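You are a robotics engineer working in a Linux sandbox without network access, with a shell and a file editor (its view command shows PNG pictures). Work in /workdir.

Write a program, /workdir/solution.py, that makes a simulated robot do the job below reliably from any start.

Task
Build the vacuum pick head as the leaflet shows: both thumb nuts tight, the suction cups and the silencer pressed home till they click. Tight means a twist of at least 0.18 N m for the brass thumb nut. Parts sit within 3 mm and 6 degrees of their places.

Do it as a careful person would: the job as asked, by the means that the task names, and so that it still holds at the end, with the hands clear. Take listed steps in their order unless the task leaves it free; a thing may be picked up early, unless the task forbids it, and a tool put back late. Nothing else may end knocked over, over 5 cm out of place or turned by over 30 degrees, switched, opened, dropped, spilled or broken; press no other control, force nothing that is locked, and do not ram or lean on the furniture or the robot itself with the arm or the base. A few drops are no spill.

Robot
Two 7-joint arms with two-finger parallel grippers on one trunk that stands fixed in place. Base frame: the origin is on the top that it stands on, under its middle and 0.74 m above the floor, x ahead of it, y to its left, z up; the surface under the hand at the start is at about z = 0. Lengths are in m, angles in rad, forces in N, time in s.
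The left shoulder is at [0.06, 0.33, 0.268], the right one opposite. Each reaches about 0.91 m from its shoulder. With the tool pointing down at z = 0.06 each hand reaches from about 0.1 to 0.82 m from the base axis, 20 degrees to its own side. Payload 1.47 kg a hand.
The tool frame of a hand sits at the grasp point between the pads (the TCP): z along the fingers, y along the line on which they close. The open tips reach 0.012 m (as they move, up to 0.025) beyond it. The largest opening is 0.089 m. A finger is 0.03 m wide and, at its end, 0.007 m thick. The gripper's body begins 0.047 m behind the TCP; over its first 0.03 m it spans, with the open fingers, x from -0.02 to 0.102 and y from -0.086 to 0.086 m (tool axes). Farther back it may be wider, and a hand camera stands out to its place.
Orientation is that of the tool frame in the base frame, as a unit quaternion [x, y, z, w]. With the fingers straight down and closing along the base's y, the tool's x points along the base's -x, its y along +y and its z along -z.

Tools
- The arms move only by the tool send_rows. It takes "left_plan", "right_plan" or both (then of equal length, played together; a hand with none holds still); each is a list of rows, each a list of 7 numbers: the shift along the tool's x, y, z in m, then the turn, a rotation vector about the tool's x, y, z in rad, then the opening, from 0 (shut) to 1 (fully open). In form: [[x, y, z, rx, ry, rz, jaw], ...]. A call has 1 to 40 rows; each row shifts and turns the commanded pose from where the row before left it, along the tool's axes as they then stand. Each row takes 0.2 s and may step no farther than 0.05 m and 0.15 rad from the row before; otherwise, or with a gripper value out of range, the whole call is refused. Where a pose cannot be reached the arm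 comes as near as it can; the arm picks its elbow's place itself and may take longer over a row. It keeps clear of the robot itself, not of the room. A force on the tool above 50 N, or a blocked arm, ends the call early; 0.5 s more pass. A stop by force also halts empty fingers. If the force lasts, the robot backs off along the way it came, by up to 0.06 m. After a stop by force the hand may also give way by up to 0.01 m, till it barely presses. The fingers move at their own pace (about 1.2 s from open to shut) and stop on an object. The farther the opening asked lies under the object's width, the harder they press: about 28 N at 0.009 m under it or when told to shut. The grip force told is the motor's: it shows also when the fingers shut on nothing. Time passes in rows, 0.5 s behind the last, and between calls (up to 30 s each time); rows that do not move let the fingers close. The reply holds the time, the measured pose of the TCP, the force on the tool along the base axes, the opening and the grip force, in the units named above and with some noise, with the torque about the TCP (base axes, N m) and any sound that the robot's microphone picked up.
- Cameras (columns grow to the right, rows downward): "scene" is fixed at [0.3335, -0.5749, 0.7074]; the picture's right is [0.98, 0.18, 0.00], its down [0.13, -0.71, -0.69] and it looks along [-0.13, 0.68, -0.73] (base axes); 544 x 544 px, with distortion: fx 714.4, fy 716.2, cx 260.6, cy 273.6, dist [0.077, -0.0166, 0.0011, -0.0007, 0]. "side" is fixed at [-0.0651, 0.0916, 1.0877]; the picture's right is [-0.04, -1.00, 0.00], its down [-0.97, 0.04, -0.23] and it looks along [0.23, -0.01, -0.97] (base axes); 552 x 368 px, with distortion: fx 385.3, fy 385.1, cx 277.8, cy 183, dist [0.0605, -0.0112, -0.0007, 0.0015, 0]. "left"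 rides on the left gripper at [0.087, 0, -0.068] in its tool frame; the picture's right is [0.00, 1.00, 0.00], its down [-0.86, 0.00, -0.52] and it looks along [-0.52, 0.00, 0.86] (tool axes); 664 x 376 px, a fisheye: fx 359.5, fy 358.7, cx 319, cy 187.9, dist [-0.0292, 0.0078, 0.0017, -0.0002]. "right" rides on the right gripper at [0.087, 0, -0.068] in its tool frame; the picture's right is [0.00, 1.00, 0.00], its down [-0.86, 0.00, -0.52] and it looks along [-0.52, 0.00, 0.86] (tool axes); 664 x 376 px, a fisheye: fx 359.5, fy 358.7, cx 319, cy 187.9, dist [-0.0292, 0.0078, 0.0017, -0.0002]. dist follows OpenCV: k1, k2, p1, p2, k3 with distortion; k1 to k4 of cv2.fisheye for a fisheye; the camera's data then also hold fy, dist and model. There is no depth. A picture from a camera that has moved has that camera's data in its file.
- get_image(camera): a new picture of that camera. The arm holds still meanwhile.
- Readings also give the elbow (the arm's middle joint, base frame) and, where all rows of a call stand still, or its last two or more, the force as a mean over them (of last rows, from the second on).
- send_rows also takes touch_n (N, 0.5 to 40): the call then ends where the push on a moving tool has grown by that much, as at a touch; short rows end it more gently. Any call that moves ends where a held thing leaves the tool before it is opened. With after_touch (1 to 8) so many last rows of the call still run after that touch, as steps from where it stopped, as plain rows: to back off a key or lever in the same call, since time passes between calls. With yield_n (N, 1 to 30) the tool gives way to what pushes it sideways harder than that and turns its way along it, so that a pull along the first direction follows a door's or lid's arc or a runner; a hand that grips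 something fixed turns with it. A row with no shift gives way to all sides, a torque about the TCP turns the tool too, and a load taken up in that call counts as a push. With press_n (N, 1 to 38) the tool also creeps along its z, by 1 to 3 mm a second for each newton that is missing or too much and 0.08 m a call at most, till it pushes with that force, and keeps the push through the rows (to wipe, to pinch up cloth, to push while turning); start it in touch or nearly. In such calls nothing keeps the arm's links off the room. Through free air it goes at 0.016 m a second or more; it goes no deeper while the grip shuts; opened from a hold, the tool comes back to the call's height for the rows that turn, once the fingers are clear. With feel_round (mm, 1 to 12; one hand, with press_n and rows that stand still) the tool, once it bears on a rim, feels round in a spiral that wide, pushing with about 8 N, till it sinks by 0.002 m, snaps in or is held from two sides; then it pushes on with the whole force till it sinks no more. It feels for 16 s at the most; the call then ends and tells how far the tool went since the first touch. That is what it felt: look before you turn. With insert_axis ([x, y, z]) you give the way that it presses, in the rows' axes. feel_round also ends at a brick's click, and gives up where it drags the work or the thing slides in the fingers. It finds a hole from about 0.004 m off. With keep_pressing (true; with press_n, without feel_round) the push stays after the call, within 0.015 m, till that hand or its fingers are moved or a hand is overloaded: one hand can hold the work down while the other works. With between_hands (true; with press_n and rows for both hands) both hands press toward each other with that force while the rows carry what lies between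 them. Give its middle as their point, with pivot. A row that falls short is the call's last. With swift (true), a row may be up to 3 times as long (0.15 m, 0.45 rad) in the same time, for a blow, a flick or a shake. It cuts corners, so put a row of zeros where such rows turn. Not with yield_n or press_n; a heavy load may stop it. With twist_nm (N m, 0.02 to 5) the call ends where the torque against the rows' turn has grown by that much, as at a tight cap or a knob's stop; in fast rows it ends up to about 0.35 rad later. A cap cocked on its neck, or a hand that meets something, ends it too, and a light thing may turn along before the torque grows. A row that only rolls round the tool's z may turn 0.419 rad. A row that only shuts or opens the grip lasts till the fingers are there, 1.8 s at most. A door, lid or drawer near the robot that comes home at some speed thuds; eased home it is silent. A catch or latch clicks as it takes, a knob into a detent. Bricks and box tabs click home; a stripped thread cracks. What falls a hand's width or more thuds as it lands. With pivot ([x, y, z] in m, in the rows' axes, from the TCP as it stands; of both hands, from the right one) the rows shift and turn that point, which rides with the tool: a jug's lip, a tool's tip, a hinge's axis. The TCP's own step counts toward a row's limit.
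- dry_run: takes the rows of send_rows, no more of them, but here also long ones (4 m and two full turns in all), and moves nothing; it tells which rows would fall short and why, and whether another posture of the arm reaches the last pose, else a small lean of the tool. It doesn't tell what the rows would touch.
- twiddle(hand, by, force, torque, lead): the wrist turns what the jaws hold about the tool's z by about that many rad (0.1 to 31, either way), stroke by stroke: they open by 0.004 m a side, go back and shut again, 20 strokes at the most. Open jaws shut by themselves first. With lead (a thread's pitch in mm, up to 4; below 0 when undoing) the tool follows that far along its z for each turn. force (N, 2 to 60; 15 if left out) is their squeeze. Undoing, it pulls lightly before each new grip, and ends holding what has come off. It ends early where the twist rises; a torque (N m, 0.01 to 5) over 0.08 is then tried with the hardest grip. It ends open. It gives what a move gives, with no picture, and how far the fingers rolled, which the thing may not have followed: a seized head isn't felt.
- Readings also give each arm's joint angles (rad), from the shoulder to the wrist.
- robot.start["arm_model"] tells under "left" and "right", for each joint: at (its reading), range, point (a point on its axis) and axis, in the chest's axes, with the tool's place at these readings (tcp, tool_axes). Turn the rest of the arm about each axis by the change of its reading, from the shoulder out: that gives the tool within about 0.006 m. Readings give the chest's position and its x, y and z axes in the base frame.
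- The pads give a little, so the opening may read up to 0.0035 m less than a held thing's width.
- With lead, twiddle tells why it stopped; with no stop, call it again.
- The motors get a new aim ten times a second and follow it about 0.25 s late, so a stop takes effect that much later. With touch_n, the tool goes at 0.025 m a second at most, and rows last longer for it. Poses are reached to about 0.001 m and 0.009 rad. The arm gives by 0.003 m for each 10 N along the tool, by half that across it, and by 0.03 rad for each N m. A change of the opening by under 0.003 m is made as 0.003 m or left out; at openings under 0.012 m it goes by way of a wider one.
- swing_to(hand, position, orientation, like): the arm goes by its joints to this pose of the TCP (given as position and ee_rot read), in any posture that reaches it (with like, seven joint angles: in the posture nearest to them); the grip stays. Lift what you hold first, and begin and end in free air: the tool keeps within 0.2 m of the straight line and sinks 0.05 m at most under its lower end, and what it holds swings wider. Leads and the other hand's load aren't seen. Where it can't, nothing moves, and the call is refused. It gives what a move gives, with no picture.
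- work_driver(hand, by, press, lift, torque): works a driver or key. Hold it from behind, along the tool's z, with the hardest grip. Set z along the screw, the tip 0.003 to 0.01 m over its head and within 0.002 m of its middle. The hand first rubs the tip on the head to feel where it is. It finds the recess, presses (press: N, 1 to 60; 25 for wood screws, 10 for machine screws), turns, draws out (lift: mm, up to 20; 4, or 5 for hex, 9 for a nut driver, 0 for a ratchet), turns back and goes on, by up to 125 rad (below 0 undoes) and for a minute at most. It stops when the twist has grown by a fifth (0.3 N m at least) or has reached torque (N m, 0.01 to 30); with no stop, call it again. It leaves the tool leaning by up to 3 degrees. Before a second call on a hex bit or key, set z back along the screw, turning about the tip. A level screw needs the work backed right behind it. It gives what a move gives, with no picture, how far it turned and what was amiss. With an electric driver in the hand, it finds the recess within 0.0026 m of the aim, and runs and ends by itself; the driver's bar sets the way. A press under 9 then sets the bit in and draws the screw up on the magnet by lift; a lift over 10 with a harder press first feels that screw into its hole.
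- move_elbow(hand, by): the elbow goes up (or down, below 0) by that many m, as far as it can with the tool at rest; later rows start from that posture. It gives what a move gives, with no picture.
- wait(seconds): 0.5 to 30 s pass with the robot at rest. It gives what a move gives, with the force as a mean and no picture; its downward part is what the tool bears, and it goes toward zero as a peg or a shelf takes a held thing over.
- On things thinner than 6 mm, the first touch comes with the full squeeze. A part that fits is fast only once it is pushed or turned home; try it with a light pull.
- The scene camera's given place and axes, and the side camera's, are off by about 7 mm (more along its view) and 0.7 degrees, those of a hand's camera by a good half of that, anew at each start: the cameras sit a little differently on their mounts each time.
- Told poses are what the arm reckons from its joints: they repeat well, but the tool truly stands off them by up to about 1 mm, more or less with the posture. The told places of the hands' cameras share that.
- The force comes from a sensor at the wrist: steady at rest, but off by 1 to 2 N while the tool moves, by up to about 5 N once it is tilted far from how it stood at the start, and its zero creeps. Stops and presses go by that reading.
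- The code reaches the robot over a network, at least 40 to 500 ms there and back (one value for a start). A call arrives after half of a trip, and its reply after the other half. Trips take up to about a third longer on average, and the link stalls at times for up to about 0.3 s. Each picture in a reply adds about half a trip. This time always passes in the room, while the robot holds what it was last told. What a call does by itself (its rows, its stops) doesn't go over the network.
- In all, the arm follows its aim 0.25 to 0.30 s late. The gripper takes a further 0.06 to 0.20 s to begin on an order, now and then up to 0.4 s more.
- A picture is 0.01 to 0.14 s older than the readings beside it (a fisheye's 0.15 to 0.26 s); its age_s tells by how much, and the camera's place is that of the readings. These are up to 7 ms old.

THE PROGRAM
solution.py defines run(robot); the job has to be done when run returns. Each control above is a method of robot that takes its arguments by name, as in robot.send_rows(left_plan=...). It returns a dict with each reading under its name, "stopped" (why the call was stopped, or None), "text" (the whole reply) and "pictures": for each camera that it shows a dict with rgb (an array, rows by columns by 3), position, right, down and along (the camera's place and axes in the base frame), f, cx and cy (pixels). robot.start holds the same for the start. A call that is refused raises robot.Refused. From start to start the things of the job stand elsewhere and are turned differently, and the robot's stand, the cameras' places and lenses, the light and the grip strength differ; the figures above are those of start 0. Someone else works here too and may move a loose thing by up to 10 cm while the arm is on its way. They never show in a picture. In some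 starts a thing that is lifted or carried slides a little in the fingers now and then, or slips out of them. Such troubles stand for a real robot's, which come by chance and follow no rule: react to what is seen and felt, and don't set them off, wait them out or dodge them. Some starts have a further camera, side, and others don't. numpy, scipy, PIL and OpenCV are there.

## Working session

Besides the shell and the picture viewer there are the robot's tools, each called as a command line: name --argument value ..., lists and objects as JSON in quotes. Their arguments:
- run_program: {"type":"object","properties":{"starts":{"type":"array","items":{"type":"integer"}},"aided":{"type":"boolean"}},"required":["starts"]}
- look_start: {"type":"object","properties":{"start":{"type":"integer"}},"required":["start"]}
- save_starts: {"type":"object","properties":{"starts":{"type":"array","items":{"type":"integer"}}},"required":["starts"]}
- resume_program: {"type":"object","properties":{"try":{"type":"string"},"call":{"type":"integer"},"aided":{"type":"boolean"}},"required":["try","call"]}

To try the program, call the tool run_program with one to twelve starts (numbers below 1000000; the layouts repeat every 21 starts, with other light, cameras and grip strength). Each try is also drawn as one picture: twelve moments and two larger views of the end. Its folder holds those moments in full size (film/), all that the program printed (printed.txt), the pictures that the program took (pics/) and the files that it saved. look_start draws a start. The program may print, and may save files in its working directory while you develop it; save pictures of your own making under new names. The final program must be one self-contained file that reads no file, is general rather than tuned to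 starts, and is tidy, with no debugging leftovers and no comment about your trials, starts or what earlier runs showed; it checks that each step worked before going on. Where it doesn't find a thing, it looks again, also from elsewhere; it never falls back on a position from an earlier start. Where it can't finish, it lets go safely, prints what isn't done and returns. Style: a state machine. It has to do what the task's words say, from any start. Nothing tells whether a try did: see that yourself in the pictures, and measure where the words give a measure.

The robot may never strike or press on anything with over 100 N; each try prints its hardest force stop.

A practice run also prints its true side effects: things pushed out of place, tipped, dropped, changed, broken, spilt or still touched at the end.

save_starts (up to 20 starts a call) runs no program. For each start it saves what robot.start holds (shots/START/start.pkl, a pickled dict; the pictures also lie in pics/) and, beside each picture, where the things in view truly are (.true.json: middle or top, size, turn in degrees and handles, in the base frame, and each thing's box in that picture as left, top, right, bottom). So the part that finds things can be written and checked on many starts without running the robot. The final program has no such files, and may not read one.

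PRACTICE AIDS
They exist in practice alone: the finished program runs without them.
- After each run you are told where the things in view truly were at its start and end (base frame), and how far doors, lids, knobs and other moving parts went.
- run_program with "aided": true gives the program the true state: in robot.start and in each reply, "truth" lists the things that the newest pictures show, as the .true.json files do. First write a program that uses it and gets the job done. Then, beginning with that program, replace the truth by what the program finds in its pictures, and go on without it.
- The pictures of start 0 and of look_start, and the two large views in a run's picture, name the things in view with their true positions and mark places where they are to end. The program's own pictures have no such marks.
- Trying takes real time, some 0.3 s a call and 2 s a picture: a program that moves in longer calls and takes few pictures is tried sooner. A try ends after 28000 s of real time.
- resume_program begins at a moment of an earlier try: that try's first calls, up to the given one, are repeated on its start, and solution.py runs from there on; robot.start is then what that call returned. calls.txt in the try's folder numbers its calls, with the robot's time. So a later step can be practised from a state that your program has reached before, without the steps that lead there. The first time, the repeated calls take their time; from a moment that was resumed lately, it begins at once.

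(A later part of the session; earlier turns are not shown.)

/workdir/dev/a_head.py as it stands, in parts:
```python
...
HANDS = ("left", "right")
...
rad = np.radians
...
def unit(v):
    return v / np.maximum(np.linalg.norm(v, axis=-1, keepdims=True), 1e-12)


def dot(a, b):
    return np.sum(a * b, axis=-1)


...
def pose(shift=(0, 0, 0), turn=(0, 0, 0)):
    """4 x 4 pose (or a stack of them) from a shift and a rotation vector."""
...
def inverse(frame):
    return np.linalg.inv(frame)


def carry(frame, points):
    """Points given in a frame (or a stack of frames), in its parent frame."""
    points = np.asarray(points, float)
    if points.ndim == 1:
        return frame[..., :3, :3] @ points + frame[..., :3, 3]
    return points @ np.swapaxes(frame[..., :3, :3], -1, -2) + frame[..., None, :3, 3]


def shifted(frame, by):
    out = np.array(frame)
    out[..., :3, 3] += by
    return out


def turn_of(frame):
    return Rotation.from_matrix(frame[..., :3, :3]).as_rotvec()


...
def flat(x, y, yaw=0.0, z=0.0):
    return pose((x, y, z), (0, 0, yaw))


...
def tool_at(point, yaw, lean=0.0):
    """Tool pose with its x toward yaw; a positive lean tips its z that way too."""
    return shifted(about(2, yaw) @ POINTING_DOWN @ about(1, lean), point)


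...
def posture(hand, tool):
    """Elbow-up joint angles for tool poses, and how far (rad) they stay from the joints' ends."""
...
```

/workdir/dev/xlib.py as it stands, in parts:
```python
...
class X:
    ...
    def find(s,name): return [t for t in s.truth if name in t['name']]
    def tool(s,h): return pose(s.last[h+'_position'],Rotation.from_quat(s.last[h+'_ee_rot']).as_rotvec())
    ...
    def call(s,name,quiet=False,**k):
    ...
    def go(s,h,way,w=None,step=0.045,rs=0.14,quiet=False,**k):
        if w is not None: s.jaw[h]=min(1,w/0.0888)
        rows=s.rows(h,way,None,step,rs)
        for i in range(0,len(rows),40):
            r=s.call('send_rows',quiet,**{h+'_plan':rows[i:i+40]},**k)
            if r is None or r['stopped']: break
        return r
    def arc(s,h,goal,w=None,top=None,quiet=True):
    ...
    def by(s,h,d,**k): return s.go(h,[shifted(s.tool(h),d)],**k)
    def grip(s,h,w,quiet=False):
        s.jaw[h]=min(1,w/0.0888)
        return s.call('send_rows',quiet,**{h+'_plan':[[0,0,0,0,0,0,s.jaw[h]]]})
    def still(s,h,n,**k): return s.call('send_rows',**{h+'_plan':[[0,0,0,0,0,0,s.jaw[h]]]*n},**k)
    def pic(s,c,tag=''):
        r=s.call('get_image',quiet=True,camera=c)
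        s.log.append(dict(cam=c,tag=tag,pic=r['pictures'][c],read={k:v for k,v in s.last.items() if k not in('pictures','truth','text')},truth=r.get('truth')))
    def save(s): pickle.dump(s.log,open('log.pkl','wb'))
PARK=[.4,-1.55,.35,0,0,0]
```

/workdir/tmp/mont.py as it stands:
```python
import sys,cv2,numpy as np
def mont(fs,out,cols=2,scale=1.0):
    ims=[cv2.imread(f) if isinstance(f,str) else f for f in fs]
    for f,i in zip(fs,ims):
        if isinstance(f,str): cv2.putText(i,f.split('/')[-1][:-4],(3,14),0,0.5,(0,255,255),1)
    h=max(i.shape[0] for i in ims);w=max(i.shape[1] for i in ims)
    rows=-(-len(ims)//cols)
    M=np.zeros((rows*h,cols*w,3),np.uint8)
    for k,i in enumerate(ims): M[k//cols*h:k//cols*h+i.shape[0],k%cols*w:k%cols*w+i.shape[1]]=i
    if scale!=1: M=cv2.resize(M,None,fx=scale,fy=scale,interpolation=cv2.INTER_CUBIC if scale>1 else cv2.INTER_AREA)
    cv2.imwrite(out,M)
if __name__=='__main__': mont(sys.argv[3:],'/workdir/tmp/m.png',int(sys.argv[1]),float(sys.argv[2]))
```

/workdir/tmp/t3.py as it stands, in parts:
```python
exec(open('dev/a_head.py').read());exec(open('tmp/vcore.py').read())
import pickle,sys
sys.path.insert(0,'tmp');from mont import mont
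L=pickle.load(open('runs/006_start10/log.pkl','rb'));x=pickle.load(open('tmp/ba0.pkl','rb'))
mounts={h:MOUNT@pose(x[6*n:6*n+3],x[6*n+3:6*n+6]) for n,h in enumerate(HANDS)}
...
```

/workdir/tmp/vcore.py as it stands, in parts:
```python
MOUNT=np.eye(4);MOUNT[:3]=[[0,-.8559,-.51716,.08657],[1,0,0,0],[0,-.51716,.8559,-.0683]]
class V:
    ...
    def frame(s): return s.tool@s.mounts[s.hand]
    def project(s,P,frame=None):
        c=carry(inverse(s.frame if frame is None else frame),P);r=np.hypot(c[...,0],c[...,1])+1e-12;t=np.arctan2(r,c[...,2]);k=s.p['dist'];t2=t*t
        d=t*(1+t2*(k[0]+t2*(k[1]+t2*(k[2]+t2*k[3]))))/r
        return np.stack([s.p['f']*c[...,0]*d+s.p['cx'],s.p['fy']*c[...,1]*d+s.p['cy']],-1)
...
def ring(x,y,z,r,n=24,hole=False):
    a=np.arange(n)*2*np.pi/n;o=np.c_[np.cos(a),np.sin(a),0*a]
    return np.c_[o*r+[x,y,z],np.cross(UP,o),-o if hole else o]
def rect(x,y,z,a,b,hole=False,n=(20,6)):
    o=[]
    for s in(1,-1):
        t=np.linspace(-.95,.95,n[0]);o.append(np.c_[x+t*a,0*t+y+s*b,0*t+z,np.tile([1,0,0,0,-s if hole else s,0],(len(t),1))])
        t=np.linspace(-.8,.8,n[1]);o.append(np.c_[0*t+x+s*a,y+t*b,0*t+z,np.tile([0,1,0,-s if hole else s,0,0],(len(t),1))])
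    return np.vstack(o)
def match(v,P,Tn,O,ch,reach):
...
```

View /workdir/tmp/m.png

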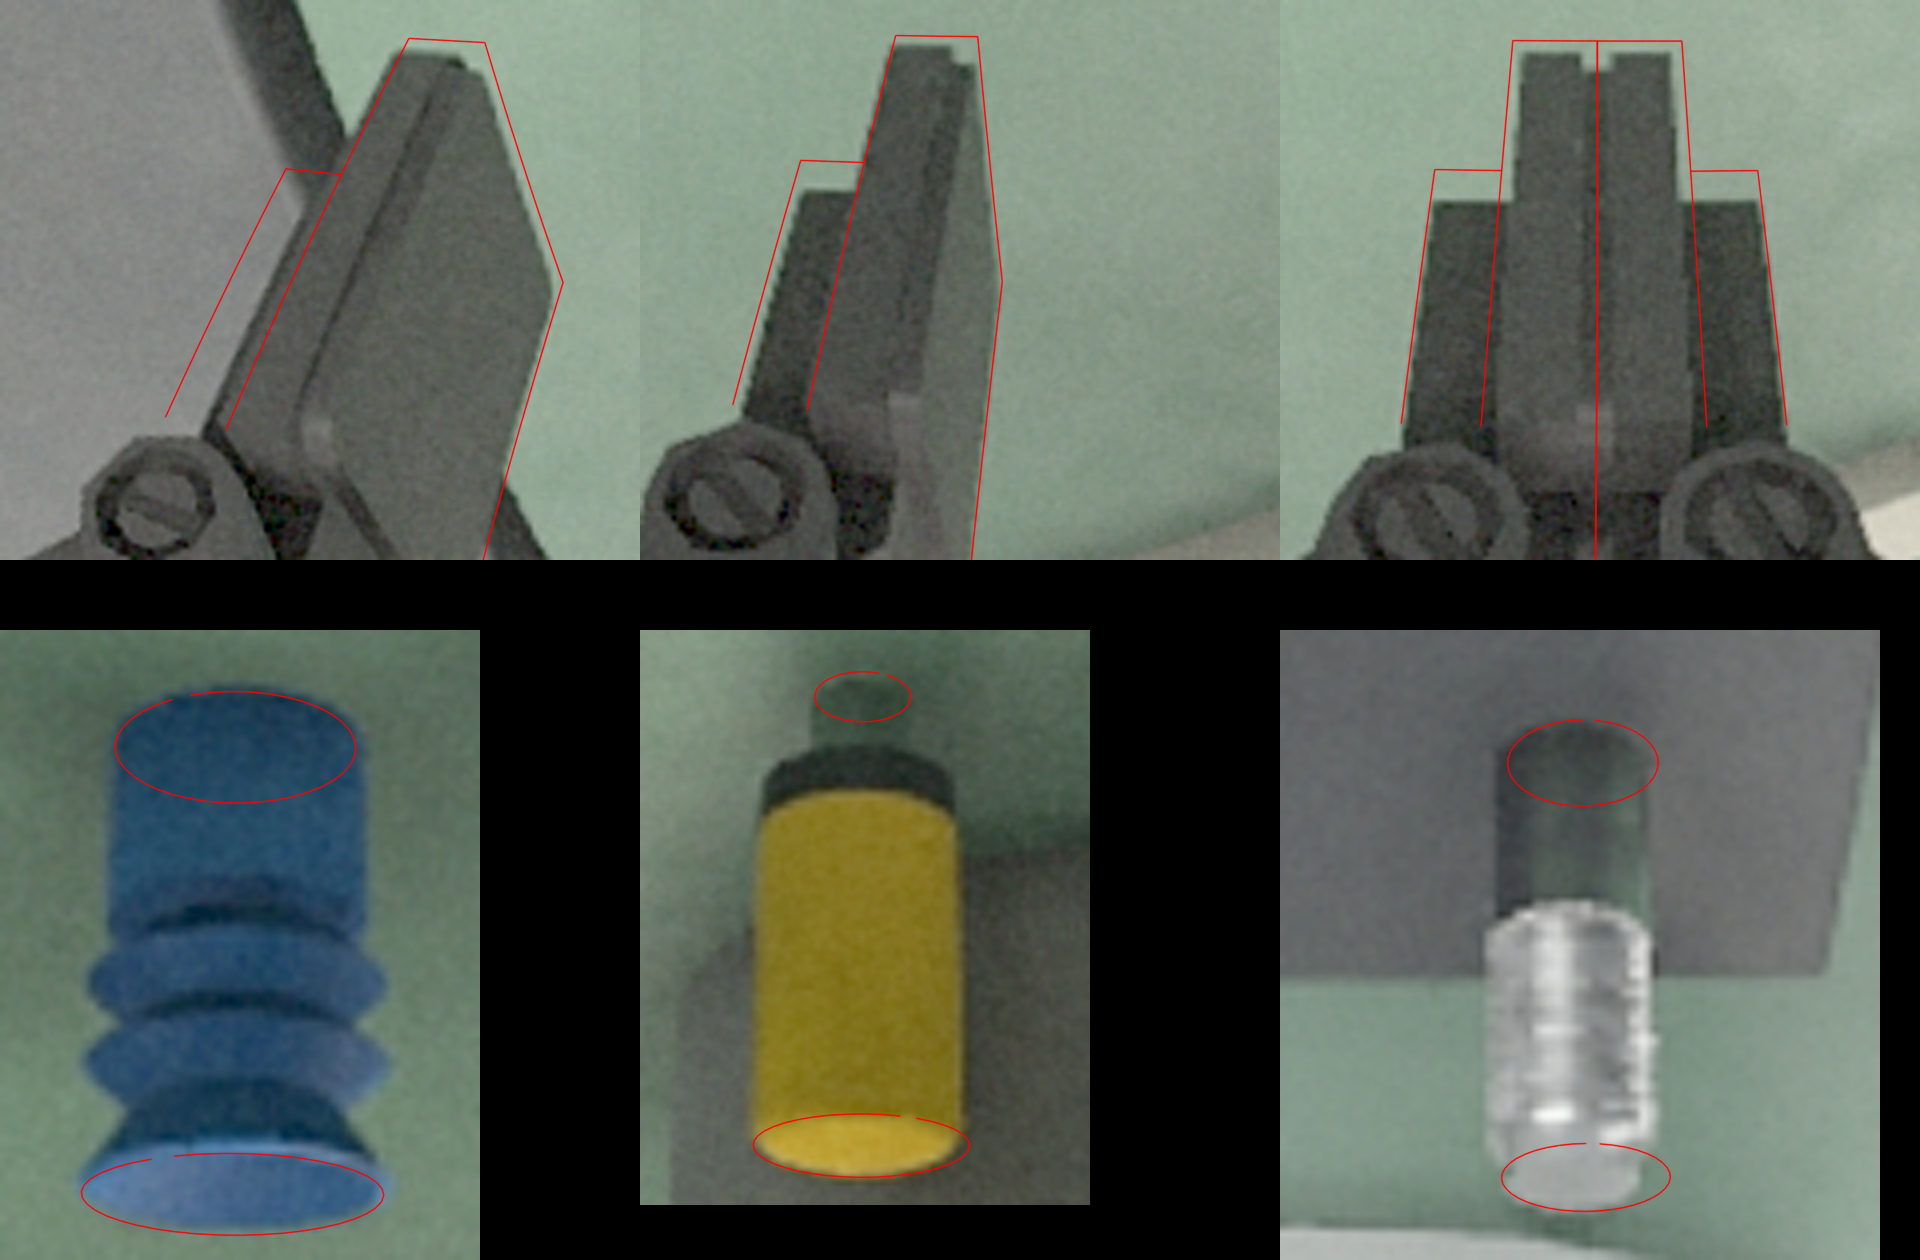

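```bash
cd /workdir; cat > tmp/ba2.py <<'E'
exec(open('dev/a_head.py').read());exec(open('tmp/vcore.py').read())
import pickle,sys
sys.path.insert(0,'tmp');from mont import mont
L=pickle.load(open('runs/006_start10/log.pkl','rb'));x0=pickle.load(open('tmp/ba0.pkl','rb'))
mounts={h:MOUNT for h in HANDS};Vs=[V(l,mounts,int(sys.argv[1])) for l in L]
def tip(w): return .012+np.sqrt(.055**2-(w/2-.009)**2)-.04204
D=dict(fa=.0145,ft=.0063,fdz=-.0005,fb=.014,fe=.001,fy=0.,
 mx=.24,my=-.235,myaw=np.pi/2,mz=.024,mL=.1375,mW=.024,px=.1225,py=0,pR=.0068,pr=.0038,kx=-.0245,kL=.063,kW=.013,
 s1=-.1215,s2=.0725,sz0=.036,sr=.004,
 gx=.2255,gy=-.584,gyaw=rad(91.4),gz=.0175,gL=.113,gW=.024,gh=.097,gr=.0045,gwL=.064,gwW=.012,
 lx=.39,ly=-.5613,lyaw=rad(-77.9),lz=.008,lL=.113,lW=.024,lh=.097,lr=.0045,lpitch=.025,lbx=0,
 n1x=.289,n1y=-.0468,n2x=.2836,n2y=.0623,nz=.016,nr=.004,nR=.0135)
for n,h in enumerate(HANDS):
    for k in range(6): D[f'{h[0]}c{k}']=x0[6*n+k]
def seg(a,b,n,o):
    a,b=np.array(a),np.array(b);return np.c_[np.linspace(a,b,n),np.tile(np.r_[unit(b-a),o],(n,1))]
def put(F,E): return np.c_[carry(F,E[:,:3]),E[:,3:6]@F[:3,:3].T,E[:,6:]@F[:3,:3].T]
def model(d):
    M=flat(d['mx'],d['my'],d['myaw']);G=flat(d['gx'],d['gy'],d['gyaw']);P=flat(d['lx'],d['ly'],d['lyaw'])
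    return [('mout',put(M,rect(0,0,d['mz'],d['mL'],d['mW'])),'dark',1),
     ('pR',put(M,ring(d['px'],d['py'],d['mz'],d['pR'])),'blue',0),('pr',put(M,ring(d['px'],d['py'],d['mz'],d['pr'],hole=True)),'blue',0),
     ('pocket',put(M,rect(d['kx'],0,d['mz'],d['kL'],d['kW'],True)),'light',-1),
     ('gout',put(G,rect(0,0,d['gz'],d['gL'],d['gW'])),'red',1),('gwin',put(G,rect(0,0,d['gz'],d['gwL'],d['gwW'],True)),'red',1),
     ('gh',put(G,np.vstack([ring(s*d['gh'],0,d['gz'],d['gr'],hole=True) for s in(1,-1)])),'light',0),
     ('lout',put(P,rect(0,0,d['lz'],d['lL'],d['lW'])),'light',0),('lh',put(P,np.vstack([ring(s*d['lh'],0,d['lz'],d['lr'],hole=True) for s in(1,-1)])),'light',0),
     ('nh',np.vstack([ring(d[f'n{k}x'],d[f'n{k}y'],d['nz'],d['nr'],hole=True) for k in(1,2)]),'light',0),
     ('nR',np.vstack([ring(d[f'n{k}x'],d[f'n{k}y'],d['nz'],d['nR']) for k in(1,2)]),'light',0)]
def fingers(d,v):
    z=tip(v.w)+d['fdz'];y=v.w/2
    E=[seg((d['fa'],y+.0025,z),(d['fa'],y+.005,z),3,(0,0,1)),seg((d['fa'],y+d['ft'],z-.002),(d['fa'],y+d['ft'],z-.014),5,(0,1,0))]
    if v.w>.045: E+=[seg((-.011,y+d['fy'],z-d['fe']),(.009,y+d['fy'],z-d['fe']),5,(0,-1,0)),seg((-d['fb'],y+d['fy'],z-.005),(-d['fb'],y+d['fy'],z-.025),5,(0,-1,0))]
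    E=np.vstack(E);return put(v.tool,np.vstack([E,E*np.tile([1,-1,1],3)]))
def setm(d):
    for h in HANDS: c=[d[f'{h[0]}c{k}'] for k in range(6)];mounts[h]=MOUNT@pose(c[:3],c[3:])
FIX={'s1','s2','sz0','sr','lpitch','lbx','fy'}
keys=[k for k in D if k not in FIX];P0=np.array([D[k] for k in keys])
for reach in(4,2.5,1.5,1.5):
    setm(D);Mo=model(D);ms=[]
    for i,v in enumerate(Vs):
        cam=v.frame[:3,3]
        for j,(nm,E,ch,far) in enumerate(Mo+[('fing',fingers(D,v),'dark',0)]):
            u,n,ok=match(v,E[:,:3],E[:,3:6],E[:,6:],ch,reach)
            if nm!='fing':
                ray=unit(cam-E[:,:3]);ok&=(np.linalg.norm(cam-E[:,:3],axis=1)<.3)&(ray[:,2]>.45)&~((u[:,1]>240)&(abs(abs(u[:,0]-319)-190)<80))
                if far: ok&=far*dot(ray,E[:,6:])<(0 if far>0 else -.15)
            if ok.sum()>3: ms.append((i,j,nm,ok,u[ok],n[ok]))
    def res(x,split=False):
        d=dict(D,**dict(zip(keys,x)));setm(d);Mo=model(d);o=[]
        for i,j,nm,ok,u,n in ms:
            E=fingers(d,Vs[i]) if nm=='fing' else Mo[j][1]
            o.append(dot(Vs[i].project(E[ok,:3])-u,n)*(.5 if nm=='fing' else 1))
        return o if split else np.r_[np.concatenate(o),(x-P0)/.003]
    r=least_squares(res,[D[k] for k in keys],loss='cauchy',f_scale=.7,x_scale=1e-3,max_nfev=7)
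    D.update(zip(keys,r.x))
o=res(r.x,True)
print({nm:(int(sum(len(a) for a,m in zip(o,ms) if m[2]==nm)),float(np.median(abs(np.concatenate([a for a,m in zip(o,ms) if m[2]==nm]))).round(2))) for nm in {m[2] for m in ms}})
print({k:float(round(D[k]*1000,2)) for k in keys});pickle.dump(D,open(f'tmp/D{sys.argv[1]}.pkl','wb'))
E
(python3 tmp/ba2.py 1 > tmp/o1 & python3 tmp/ba2.py 0 > tmp/o0; wait); cat tmp/o1 tmp/o0
```

```text
{'pr': (116, 0.56), 'pR': (177, 0.37), 'pocket': (168, 0.37), 'nh': (285, 0.27), 'gout': (144, 0.34), 'lh': (207, 0.25), 'mout': (197, 0.38), 'gwin': (82, 0.24), 'gh': (192, 0.28), 'lout': (256, 0.25), 'nR': (189, 0.3), 'fing': (855, 0.09)}
{'fa': 14.25, 'ft': 6.22, 'fdz': -0.86, 'fb': 14.31, 'fe': 1.01, 'mx': 240.57, 'my': -233.86, 'myaw': 1573.81, 'mz': 24.95, 'mL': 137.42, 'mW': 23.91, 'px': 121.56, 'py': 0.39, 'pR': 8.02, 'pr': 2.6, 'kx': -24.4, 'kL': 61.61, 'kW': 12.22, 'gx': 225.78, 'gy': -583.95, 'gyaw': 1594.45, 'gz': 18.95, 'gL': 113.09, 'gW': 24.16, 'gh': 97.19, 'gr': 4.57, 'gwL': 63.93, 'gwW': 12.62, 'lx': 390.0, 'ly': -560.97, 'lyaw': -1357.64, 'lz': 8.81, 'lL': 113.25, 'lW': 24.03, 'lh': 97.13, 'lr': 4.67, 'n1x': 288.24, 'n1y': -46.51, 'n2x': 283.25, 'n2y': 62.77, 'nz': 16.24, 'nr': 4.0, 'nR': 14.09, 'lc0': 0.48, 'lc1': 0.74, 'lc2': -2.45, 'lc3': -1.82, 'lc4': -3.36, 'lc5': -2.51, 'rc0': 0.57, 'rc1': -2.34, 'rc2': 6.22, 'rc3': -2.26, 'rc4': 3.47, 'rc5': 1.1}
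{'mout': (184, 0.32), 'pR': (209, 0.38), 'nh': (295, 0.32), 'gh': (190, 0.24), 'gwin': (82, 0.24), 'fing': (795, 0.1), 'lout': (272, 0.28), 'nR': (193, 0.39), 'gout': (145, 0.28), 'lh': (215, 0.28), 'pr': (90, 0.42), 'pocket': (194, 0.33)}
{'fa': 12.91, 'ft': 6.35, 'fdz': 1.09, 'fb': 14.34, 'fe': 2.36, 'mx': 240.11, 'my': -233.9, 'myaw': 1570.29, 'mz': 24.42, 'mL': 136.8, 'mW': 23.73, 'px': 121.58, 'py': -0.06, 'pR': 8.0, 'pr': 3.13, 'kx': -24.52, 'kL': 61.54, 'kW': 11.65, 'gx': 225.56, 'gy': -583.88, 'gyaw': 1595.07, 'gz': 17.7, 'gL': 113.32, 'gW': 24.23, 'gh': 97.21, 'gr': 4.57, 'gwL': 63.69, 'gwW': 12.59, 'lx': 389.98, 'ly': -561.41, 'lyaw': -1359.46, 'lz': 8.06, 'lL': 113.23, 'lW': 24.07, 'lh': 97.17, 'lr': 4.63, 'n1x': 288.75, 'n1y': -46.86, 'n2x': 283.64, 'n2y': 62.39, 'nz': 16.15, 'nr': 3.97, 'nR': 14.09, 'lc0': 0.51, 'lc1': 0.51, 'lc2': -1.89, 'lc3': -2.8, 'lc4': -3.9, 'lc5': -2.79, 'rc0': 1.06, 'rc1': -2.56, 'rc2': 6.76, 'rc3': -1.33, 'rc4': 0.18, 'rc5': 2.78}
```

```bash
cd /workdir
cat >> dev/xlib.py <<'E'
def tip(w): return .011+np.sqrt(.055**2-(w/2-.009)**2)-.04204
def reset(x,h):
    T=x.tool(h); q=posture(h,T)[0]
    if abs(np.array(x.last[h+'_joint angles'])-q).max()>.3:
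        x.call('swing_to',True,hand=h,position=list(map(float,T[:3,3])),orientation=list(map(float,Rotation.from_matrix(T[:3,:3]).as_quat())),like=list(map(float,q)))
def settle(x,h,T):
    for k in range(3):
        x.go(h,[T],quiet=True,step=.02); e=inverse(T)@x.tool(h)
        if np.linalg.norm(e[:3,3])<.0003 and np.linalg.norm(turn_of(e))<.003: break
    print(' settle',k,(e[:3,3]*1000).round(1),(turn_of(e)*1000).round(1))
def pick(x,h,p,yaw,w,tipz,op=.02):
    T=tool_at([*p,tipz+tip(w)],yaw); x.arc(h,shifted(T,[0,0,.08]),w+op,top=.13); reset(x,h); settle(x,h,shifted(T,[0,0,.03])); settle(x,h,T); x.grip(h,0); x.by(h,[0,0,.06],step=.02); x.pic(h,'held')
E
cat > dev/e4.py <<'E'
def run(robot):
    x=X(robot)
    for h in HANDS:
        T=x.tool(h); x.by(h,[0,0,max(0.001,.3-T[2,3])],quiet=True)
    x.arc('left',PARK); h='right'
    x.arc(h,[.35,0,.2,0,0,0]); reset(x,h)
    pick(x,h,(.2401,-.19),rad(90),.048,.006)
    x.call('wait',hand=h,seconds=1) if 0 else x.still(h,4)
    settle(x,h,tool_at([.32,-.19,.006+tip(.048)+.006],rad(90)))
    x.by(h,[0,0,-.012],step=.002,touch_n=3); x.grip(h,.07); x.by(h,[0,0,.1],quiet=True); x.pic(h)
    print(x.find('manifold'))
    C=np.array([.32,-.2584])
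    pick(x,h,(.2256,-.5839),1.59507-np.pi,.048,.013)
    z0=.048+tip(.048)-.001
    x.arc(h,tool_at([*C,z0+.02],rad(-90)),top=.12); reset(x,h)
    for off in (.0025,.0015,.0008,0):
        settle(x,h,tool_at([C[0]+off,C[1],z0+.004],rad(-90)))
        r=x.by(h,[0,0,-.016],step=.002,touch_n=3); print('gasket off',off,'depth',round(z0-x.tool(h)[2,3],4))
        if z0-x.tool(h)[2,3]>.008: break
    x.pic(h); x.grip(h,.066); x.by(h,[0,0,.08],quiet=True); x.pic(h); print(x.find('gasket'))
    pick(x,h,(.38998,-.56141),-1.35946,.048,.002)
    z0=.048+tip(.048)+.002
    x.arc(h,tool_at([*C,z0+.02],rad(-90)),top=.12); reset(x,h)
    for off in (.0025,.0015,.0008,0):
        settle(x,h,tool_at([C[0],C[1]+off,z0+.004],rad(-90)))
        r=x.by(h,[0,0,-.03],step=.002,touch_n=4); print('plate off',off,'depth',round(z0-x.tool(h)[2,3],4))
        if z0-x.tool(h)[2,3]>.008: break
    x.pic(h); x.grip(h,.066); x.by(h,[0,0,.08],quiet=True); x.pic(h); print(x.find('cup plate'),x.find('manifold'))
    pick(x,h,(.28875,-.04686),rad(60),.028,.003)
    z0=.048+tip(.028)+.003; S=C+[0,.097]
    x.arc(h,tool_at([*S,z0+.02],rad(30)),top=.12); reset(x,h)
    for off in (.003,.002,.001,0):
        settle(x,h,tool_at([S[0]+off,S[1],z0+.004],rad(30)))
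        r=x.by(h,[0,0,-.012],step=.001,touch_n=3); print('nut off',off,'depth',round(z0-x.tool(h)[2,3],4))
    x.pic(h)
    for k in range(4):
        x.call('twiddle',hand=h,by=12.,force=15,lead=1.25); x.pic(h); print(x.find('nut'),[(t['centre'],t['yaw']) for t in x.find('manifold')])
    x.by(h,[0,0,.08],quiet=True); x.pic(h)
    x.save()
E
cat dev/a_head.py dev/xlib.py dev/e4.py > solution.py
```

```text
(no output)
```

run_program --starts '[10]' --aided true

```text
start 10: the program ran to its end; ended at 350 s after 113 calls; force stops 0; side effects: none; picture: runs/007_start10/film.png
truly, at the start (base frame, m): sintered filter middle [0.205, 0.29, 0.007], turned 122.0 degrees; hard gasket middle [0.225, -0.584, 0.016], turned 91.0 degrees; cup plate middle [0.389, -0.561, 0.01], turned -78.0 degrees; brass thumb nut middle [0.289, -0.047, 0.008], turned 111.0 degrees; brass thumb nut middle [0.284, 0.062, 0.008], turned -112.0 degrees; suction cup middle [0.151, -0.197, 0.012], turned 169.0 degrees; suction cup middle [0.219, 0.103, 0.012], turned 7.0 degrees; suction cup middle [0.391, -0.172, 0.012], turned -4.0 degrees; suction cup middle [0.05, 0.124, 0.012], turned 39.0 degrees; suction cup middle [0.309, 0.145, 0.012], turned -96.0 degrees; plug-in silencer middle [0.061, 0.052, 0.02], turned -180.0 degrees; vacuum manifold middle [0.24, -0.235, 0.024], turned 90.0 degrees; peg board middle [0.15, 0.075, 0.011], turned 90.0 degrees
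truly, at the end (base frame, m): sintered filter middle [0.205, 0.29, 0.007], turned 122.0 degrees; hard gasket middle [0.32, -0.259, 0.026], turned 90.0 degrees; cup plate middle [0.32, -0.258, 0.038], turned -90.0 degrees; brass thumb nut middle [0.32, -0.162, 0.044], turned -105.0 degrees; brass thumb nut middle [0.284, 0.062, 0.008], turned -112.0 degrees; suction cup middle [0.151, -0.197, 0.012], turned 169.0 degrees; suction cup middle [0.219, 0.103, 0.012], turned 7.0 degrees; suction cup middle [0.391, -0.172, 0.012], turned -4.0 degrees; suction cup middle [0.05, 0.124, 0.012], turned 39.0 degrees; suction cup middle [0.309, 0.145, 0.012], turned -96.0 degrees; plug-in silencer middle [0.061, 0.052, 0.02], turned -180.0 degrees; vacuum manifold middle [0.32, -0.234, 0.024], turned 90.0 degrees; dispenser pump middle [0.115, 0.71, 0.064], turned 90.0 degrees; peg board middle [0.15, 0.075, 0.011], turned 90.0 degrees; pump stand middle [0.115, 0.71, 0.04], turned 90.0 degrees; dispenser bottle middle [0.215, 0.735, 0.043], turned 95.0 degrees
 0.2 -0.5  0.2] [-4.2 -7.4 -4.7]
send_rows r stopped in row 9 (right hand): the force on the tool changed by as much as was asked; the commanded pose now lies on the row's line, as far along as the tool got ['clock: 164.9', "stopped in row 9 (right hand): the force on the tool changed by as much as was asked; the commanded pose now lies on the row's line, as far along as the tool got"] [0.3193, -0.161, 0.0701] [1.4, 0.3, -3.0] [0.08, 0.08, 0.01] 0.0281 27.7
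nut off 0 depth 0.0046
twiddle r None ['clock: 207.7', 'fingers rolled: 12.008', 'strokes: 5'] [0.3198, -0.161, 0.0692] [0.3, 0.1, -0.1] [-0.02, 0.05, -0.01] 0.0416 0.0
[{'name': 'brass thumb nut', 'centre': [0.319, -0.162, 0.05], 'size': [0.028, 0.028, 0.016], 'yaw': 111.0, 'tilt': 0, 'foot_top_z': [0.042, 0.058]}, {'name': 'brass thumb nut', 'centre': [0.284, 0.062, 0.008], 'size': [0.028, 0.028, 0.016], 'yaw': -112.0, 'tilt': 0, 'foot_top_z': [0.0, 0.016]}] [([0.32, -0.234, 0.024], 90.0)]
twiddle r None ['clock: 258.9', 'fingers rolled: 12.008', 'strokes: 5'] [0.3199, -0.1608, 0.0661] [0.4, -0.2, -0.2] [0.03, 0.08, -0.01] 0.0416 0.1
[{'name': 'brass thumb nut', 'centre': [0.319, -0.162, 0.047], 'size': [0.028, 0.028, 0.016], 'yaw': 142.0, 'tilt': 0, 'foot_top_z': [0.039, 0.055]}, {'name': 'brass thumb nut', 'centre': [0.284, 0.062, 0.008], 'size': [0.028, 0.028, 0.016], 'yaw': -112.0, 'tilt': 0, 'foot_top_z': [0.0, 0.016]}] [([0.32, -0.234, 0.024], 90.0)]
twiddle r None ['clock: 310.6', 'fingers rolled: 12.008', 'strokes: 5'] [0.3201, -0.162, 0.0632] [0.5, 0.1, 0.0] [-0.02, 0.1, 0.0] 0.0416 0.1
[{'name': 'brass thumb nut', 'centre': [0.319, -0.162, 0.045], 'size': [0.028, 0.028, 0.016], 'yaw': 173.0, 'tilt': 0, 'foot_top_z': [0.037, 0.053]}, {'name': 'brass thumb nut', 'centre': [0.284, 0.062, 0.008], 'size': [0.028, 0.028, 0.016], 'yaw': -112.0, 'tilt': 0, 'foot_top_z': [0.0, 0.016]}] [([0.32, -0.234, 0.024], 90.0)]
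twiddle r it turns too hard, or the strokes slip, at about 0.46 N m ['clock: 347.3', 'fingers rolled: 4.276', 'strokes: 5', 'stopped: it turns too hard, or the strokes slip, at about 0.46 N m'] [0.32, -0.1611, 0.0622] [0.5, 0.5, -0.2] [-0.08, 0.09, 0.0] 0.0413 0.1
[{'name': 'brass thumb nut', 'centre': [0.32, -0.162, 0.044], 'size': [0.028, 0.028, 0.016], 'yaw': -105.0, 'tilt': 0, 'foot_top_z': [0.036, 0.052]}, {'name': 'brass thumb nut', 'centre': [0.284, 0.062, 0.008], 'size': [0.028, 0.028, 0.016], 'yaw': -112.0, 'tilt': 0, 'foot_top_z': [0.0, 0.016]}] [([0.32, -0.234, 0.024], 90.0)]
```

```bash
cd /workdir; sed -e 's/stopped in row \([0-9]*\) (right hand): the force on the tool changed by as much as was asked[^]]*\]/TOUCH\1]/' -e 's/\[.clock: \([0-9.]*\).*TOUCH/\1 TOUCH/' runs/007_start10/printed.txt | cut -c1-210 | grep -v '^\[{' | head -70; python3 tmp/mont.py 3 0.9 $(ls runs/007_start10/pics/*.png | grep -v /000 | head -12)
```

```text
 settle 2 [0.3 0.5 0.3] [ 0.  -0.   5.7]
 settle 2 [-0.6 -0.2 -0.2] [1.4 1.4 5.7]
send_rows r None ['clock: 30.8'] [0.24, -0.1904, 0.0284] [1.8, -3.4, 1.5] [-0.04, 0.01, 0.09] 0.048 27.8
send_rows r None ['clock: 33.1'] [0.2399, -0.1897, 0.0873] [0.2, 0.0, -6.7] [0.29, 0.04, 0.0] 0.048 27.5
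send_rows r None ['clock: 35.3'] [0.24, -0.1894, 0.0875] [0.2, -0.3, -6.4] [0.31, 0.01, 0.0] 0.048 27.6
 settle 2 [-0.5 -0.2 -0.8] [ 0. -0. -0.]
send_rows r TOUCH5] [0.32, -0.1896, 0.0282] [0.0, -0.2, -6.8] [0.29, 0.03, -0.01] 0.048 27.6
send_rows r None ['clock: 43.3'] [0.3207, -0.1904, 0.0288] [0.3, 0.0, -0.2] [0.0, 0.04, 0.0] 0.0696 0.1
 settle 2 [-0.2 -0.3 -0.5] [2.7 8.5 4.5]
 settle 2 [ 0.1 -0.6 -0.3] [-0.1  5.7 -4. ]
send_rows r None ['clock: 60.6'] [0.2258, -0.5849, 0.0355] [0.4, -0.3, 0.1] [0.02, 0.06, 0.0] 0.048 27.5
send_rows r None ['clock: 62.3'] [0.2252, -0.5845, 0.0953] [0.0, -0.1, -0.8] [0.02, -0.01, 0.0] 0.048 27.0
 settle 2 [ 0.4  0.4 -0.3] [0.  2.8 0. ]
send_rows r TOUCH4] [0.3218, -0.2587, 0.0693] [-1.1, -0.3, 0.4] [-0.03, 0.07, -0.05] 0.048 27.4
gasket off 0.0025 depth -0.0004
 settle 2 [ 0.1  0.4 -0.7] [-5.7 -2.8  0. ]
send_rows r None ['clock: 79.0'] [0.3213, -0.2584, 0.0572] [0.0, -0.1, -0.1] [0.02, -0.01, 0.01] 0.048 26.9
gasket off 0.0015 depth 0.0117
send_rows r None ['clock: 81.0'] [0.3215, -0.2584, 0.0574] [0.0, 0.0, 0.3] [0.01, -0.01, 0.0] 0.066 0.1
 settle 2 [-1.1  0.8  0.1] [ 7.2 -0.7  5.9]
 settle 2 [ 0.  -0.6 -0. ] [ 4.7 -3.8 -4. ]
send_rows r None ['clock: 97.9'] [0.3902, -0.5615, 0.0241] [0.2, -0.6, 0.6] [0.18, 0.06, 0.01] 0.048 27.6
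send_rows r None ['clock: 99.5'] [0.3898, -0.5611, 0.0835] [0.3, -0.1, -2.4] [0.02, 0.03, 0.01] 0.048 27.7
 settle 2 [-0.2  0.1 -0. ] [2.8 5.7 7.1]
send_rows r TOUCH4] [0.3197, -0.2558, 0.072] [0.3, 0.0, -2.5] [0.01, 0.05, 0.0] 0.048 27.7
plate off 0.0025 depth -0.0001
 settle 2 [-0.2  0.1 -0.2] [-1.4 -1.4  0. ]
send_rows r TOUCH5] [0.3204, -0.2572, 0.0714] [0.3, 0.3, -2.4] [-0.04, 0.03, 0.0] 0.048 27.7
plate off 0.0015 depth 0.0005
 settle 2 [-0.1 -0.3 -0.1] [-1.4 -1.4  0. ]
send_rows r TOUCH14] [0.3205, -0.2575, 0.0522] [0.3, 0.2, -2.3] [-0.03, 0.03, 0.0] 0.048 27.3
plate off 0.0008 depth 0.0197
send_rows r None ['clock: 122.1'] [0.3207, -0.2575, 0.0523] [0.1, 0.5, 0.1] [-0.07, 0.01, 0.0] 0.0664 0.1
 settle 2 [ 0.4 -0.1  0.7] [-4.9 -7.5 -0. ]
 settle 2 [-0.5 -0.1  0.2] [ 3.7 -2.5 -0. ]
send_rows r None ['clock: 138.5'] [0.2886, -0.0469, 0.0266] [0.5, 0.1, 0.0] [-0.02, 0.05, -0.01] 0.0281 27.8
send_rows r None ['clock: 140.0'] [0.2881, -0.0474, 0.0866] [0.3, -0.1, -0.9] [0.03, 0.05, 0.0] 0.0281 28.2
 settle 2 [0.3 0.1 0.1] [-4.4  0.9 -2.8]
send_rows r TOUCH7] [0.3226, -0.1607, 0.0748] [0.1, -0.1, 0.4] [0.02, 0.04, 0.0] 0.0281 27.4
nut off 0.003 depth -0.0001
 settle 2 [-0.5 -0.1 -0.6] [5.8 1.6 6. ]
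send_rows r TOUCH6] [0.3217, -0.1615, 0.0747] [0.2, -0.1, -0.3] [0.03, 0.02, 0.0] 0.0281 27.5
nut off 0.002 depth 0.0
 settle 2 [ 0.  -0.8 -0.7] [5.8 1.6 6. ]
send_rows r TOUCH7] [0.3207, -0.161, 0.0737] [-0.2, 0.0, 0.2] [-0.02, 0.04, 0.0] 0.0281 28.0
nut off 0.001 depth 0.001
 settle 2 [ 0.2 -0.5  0.2] [-4.2 -7.4 -4.7]
send_rows r TOUCH9] [0.3193, -0.161, 0.0701] [1.4, 0.3, -3.0] [0.08, 0.08, 0.01] 0.0281 27.7
nut off 0 depth 0.0046
twiddle r None ['clock: 207.7', 'fingers rolled: 12.008', 'strokes: 5'] [0.3198, -0.161, 0.0692] [0.3, 0.1, -0.1] [-0.02, 0.05, -0.01] 0.0416 0.0
twiddle r None ['clock: 258.9', 'fingers rolled: 12.008', 'strokes: 5'] [0.3199, -0.1608, 0.0661] [0.4, -0.2, -0.2] [0.03, 0.08, -0.01] 0.0416 0.1
twiddle r None ['clock: 310.6', 'fingers rolled: 12.008', 'strokes: 5'] [0.3201, -0.162, 0.0632] [0.5, 0.1, 0.0] [-0.02, 0.1, 0.0] 0.0416 0.1
twiddle r it turns too hard, or the strokes slip, at about 0.46 N m ['clock: 347.3', 'fingers rolled: 4.276', 'strokes: 5', 'stopped: it turns too hard, or the strokes slip, at about 0.46 N m'] [0.32, -0.1611, 
```

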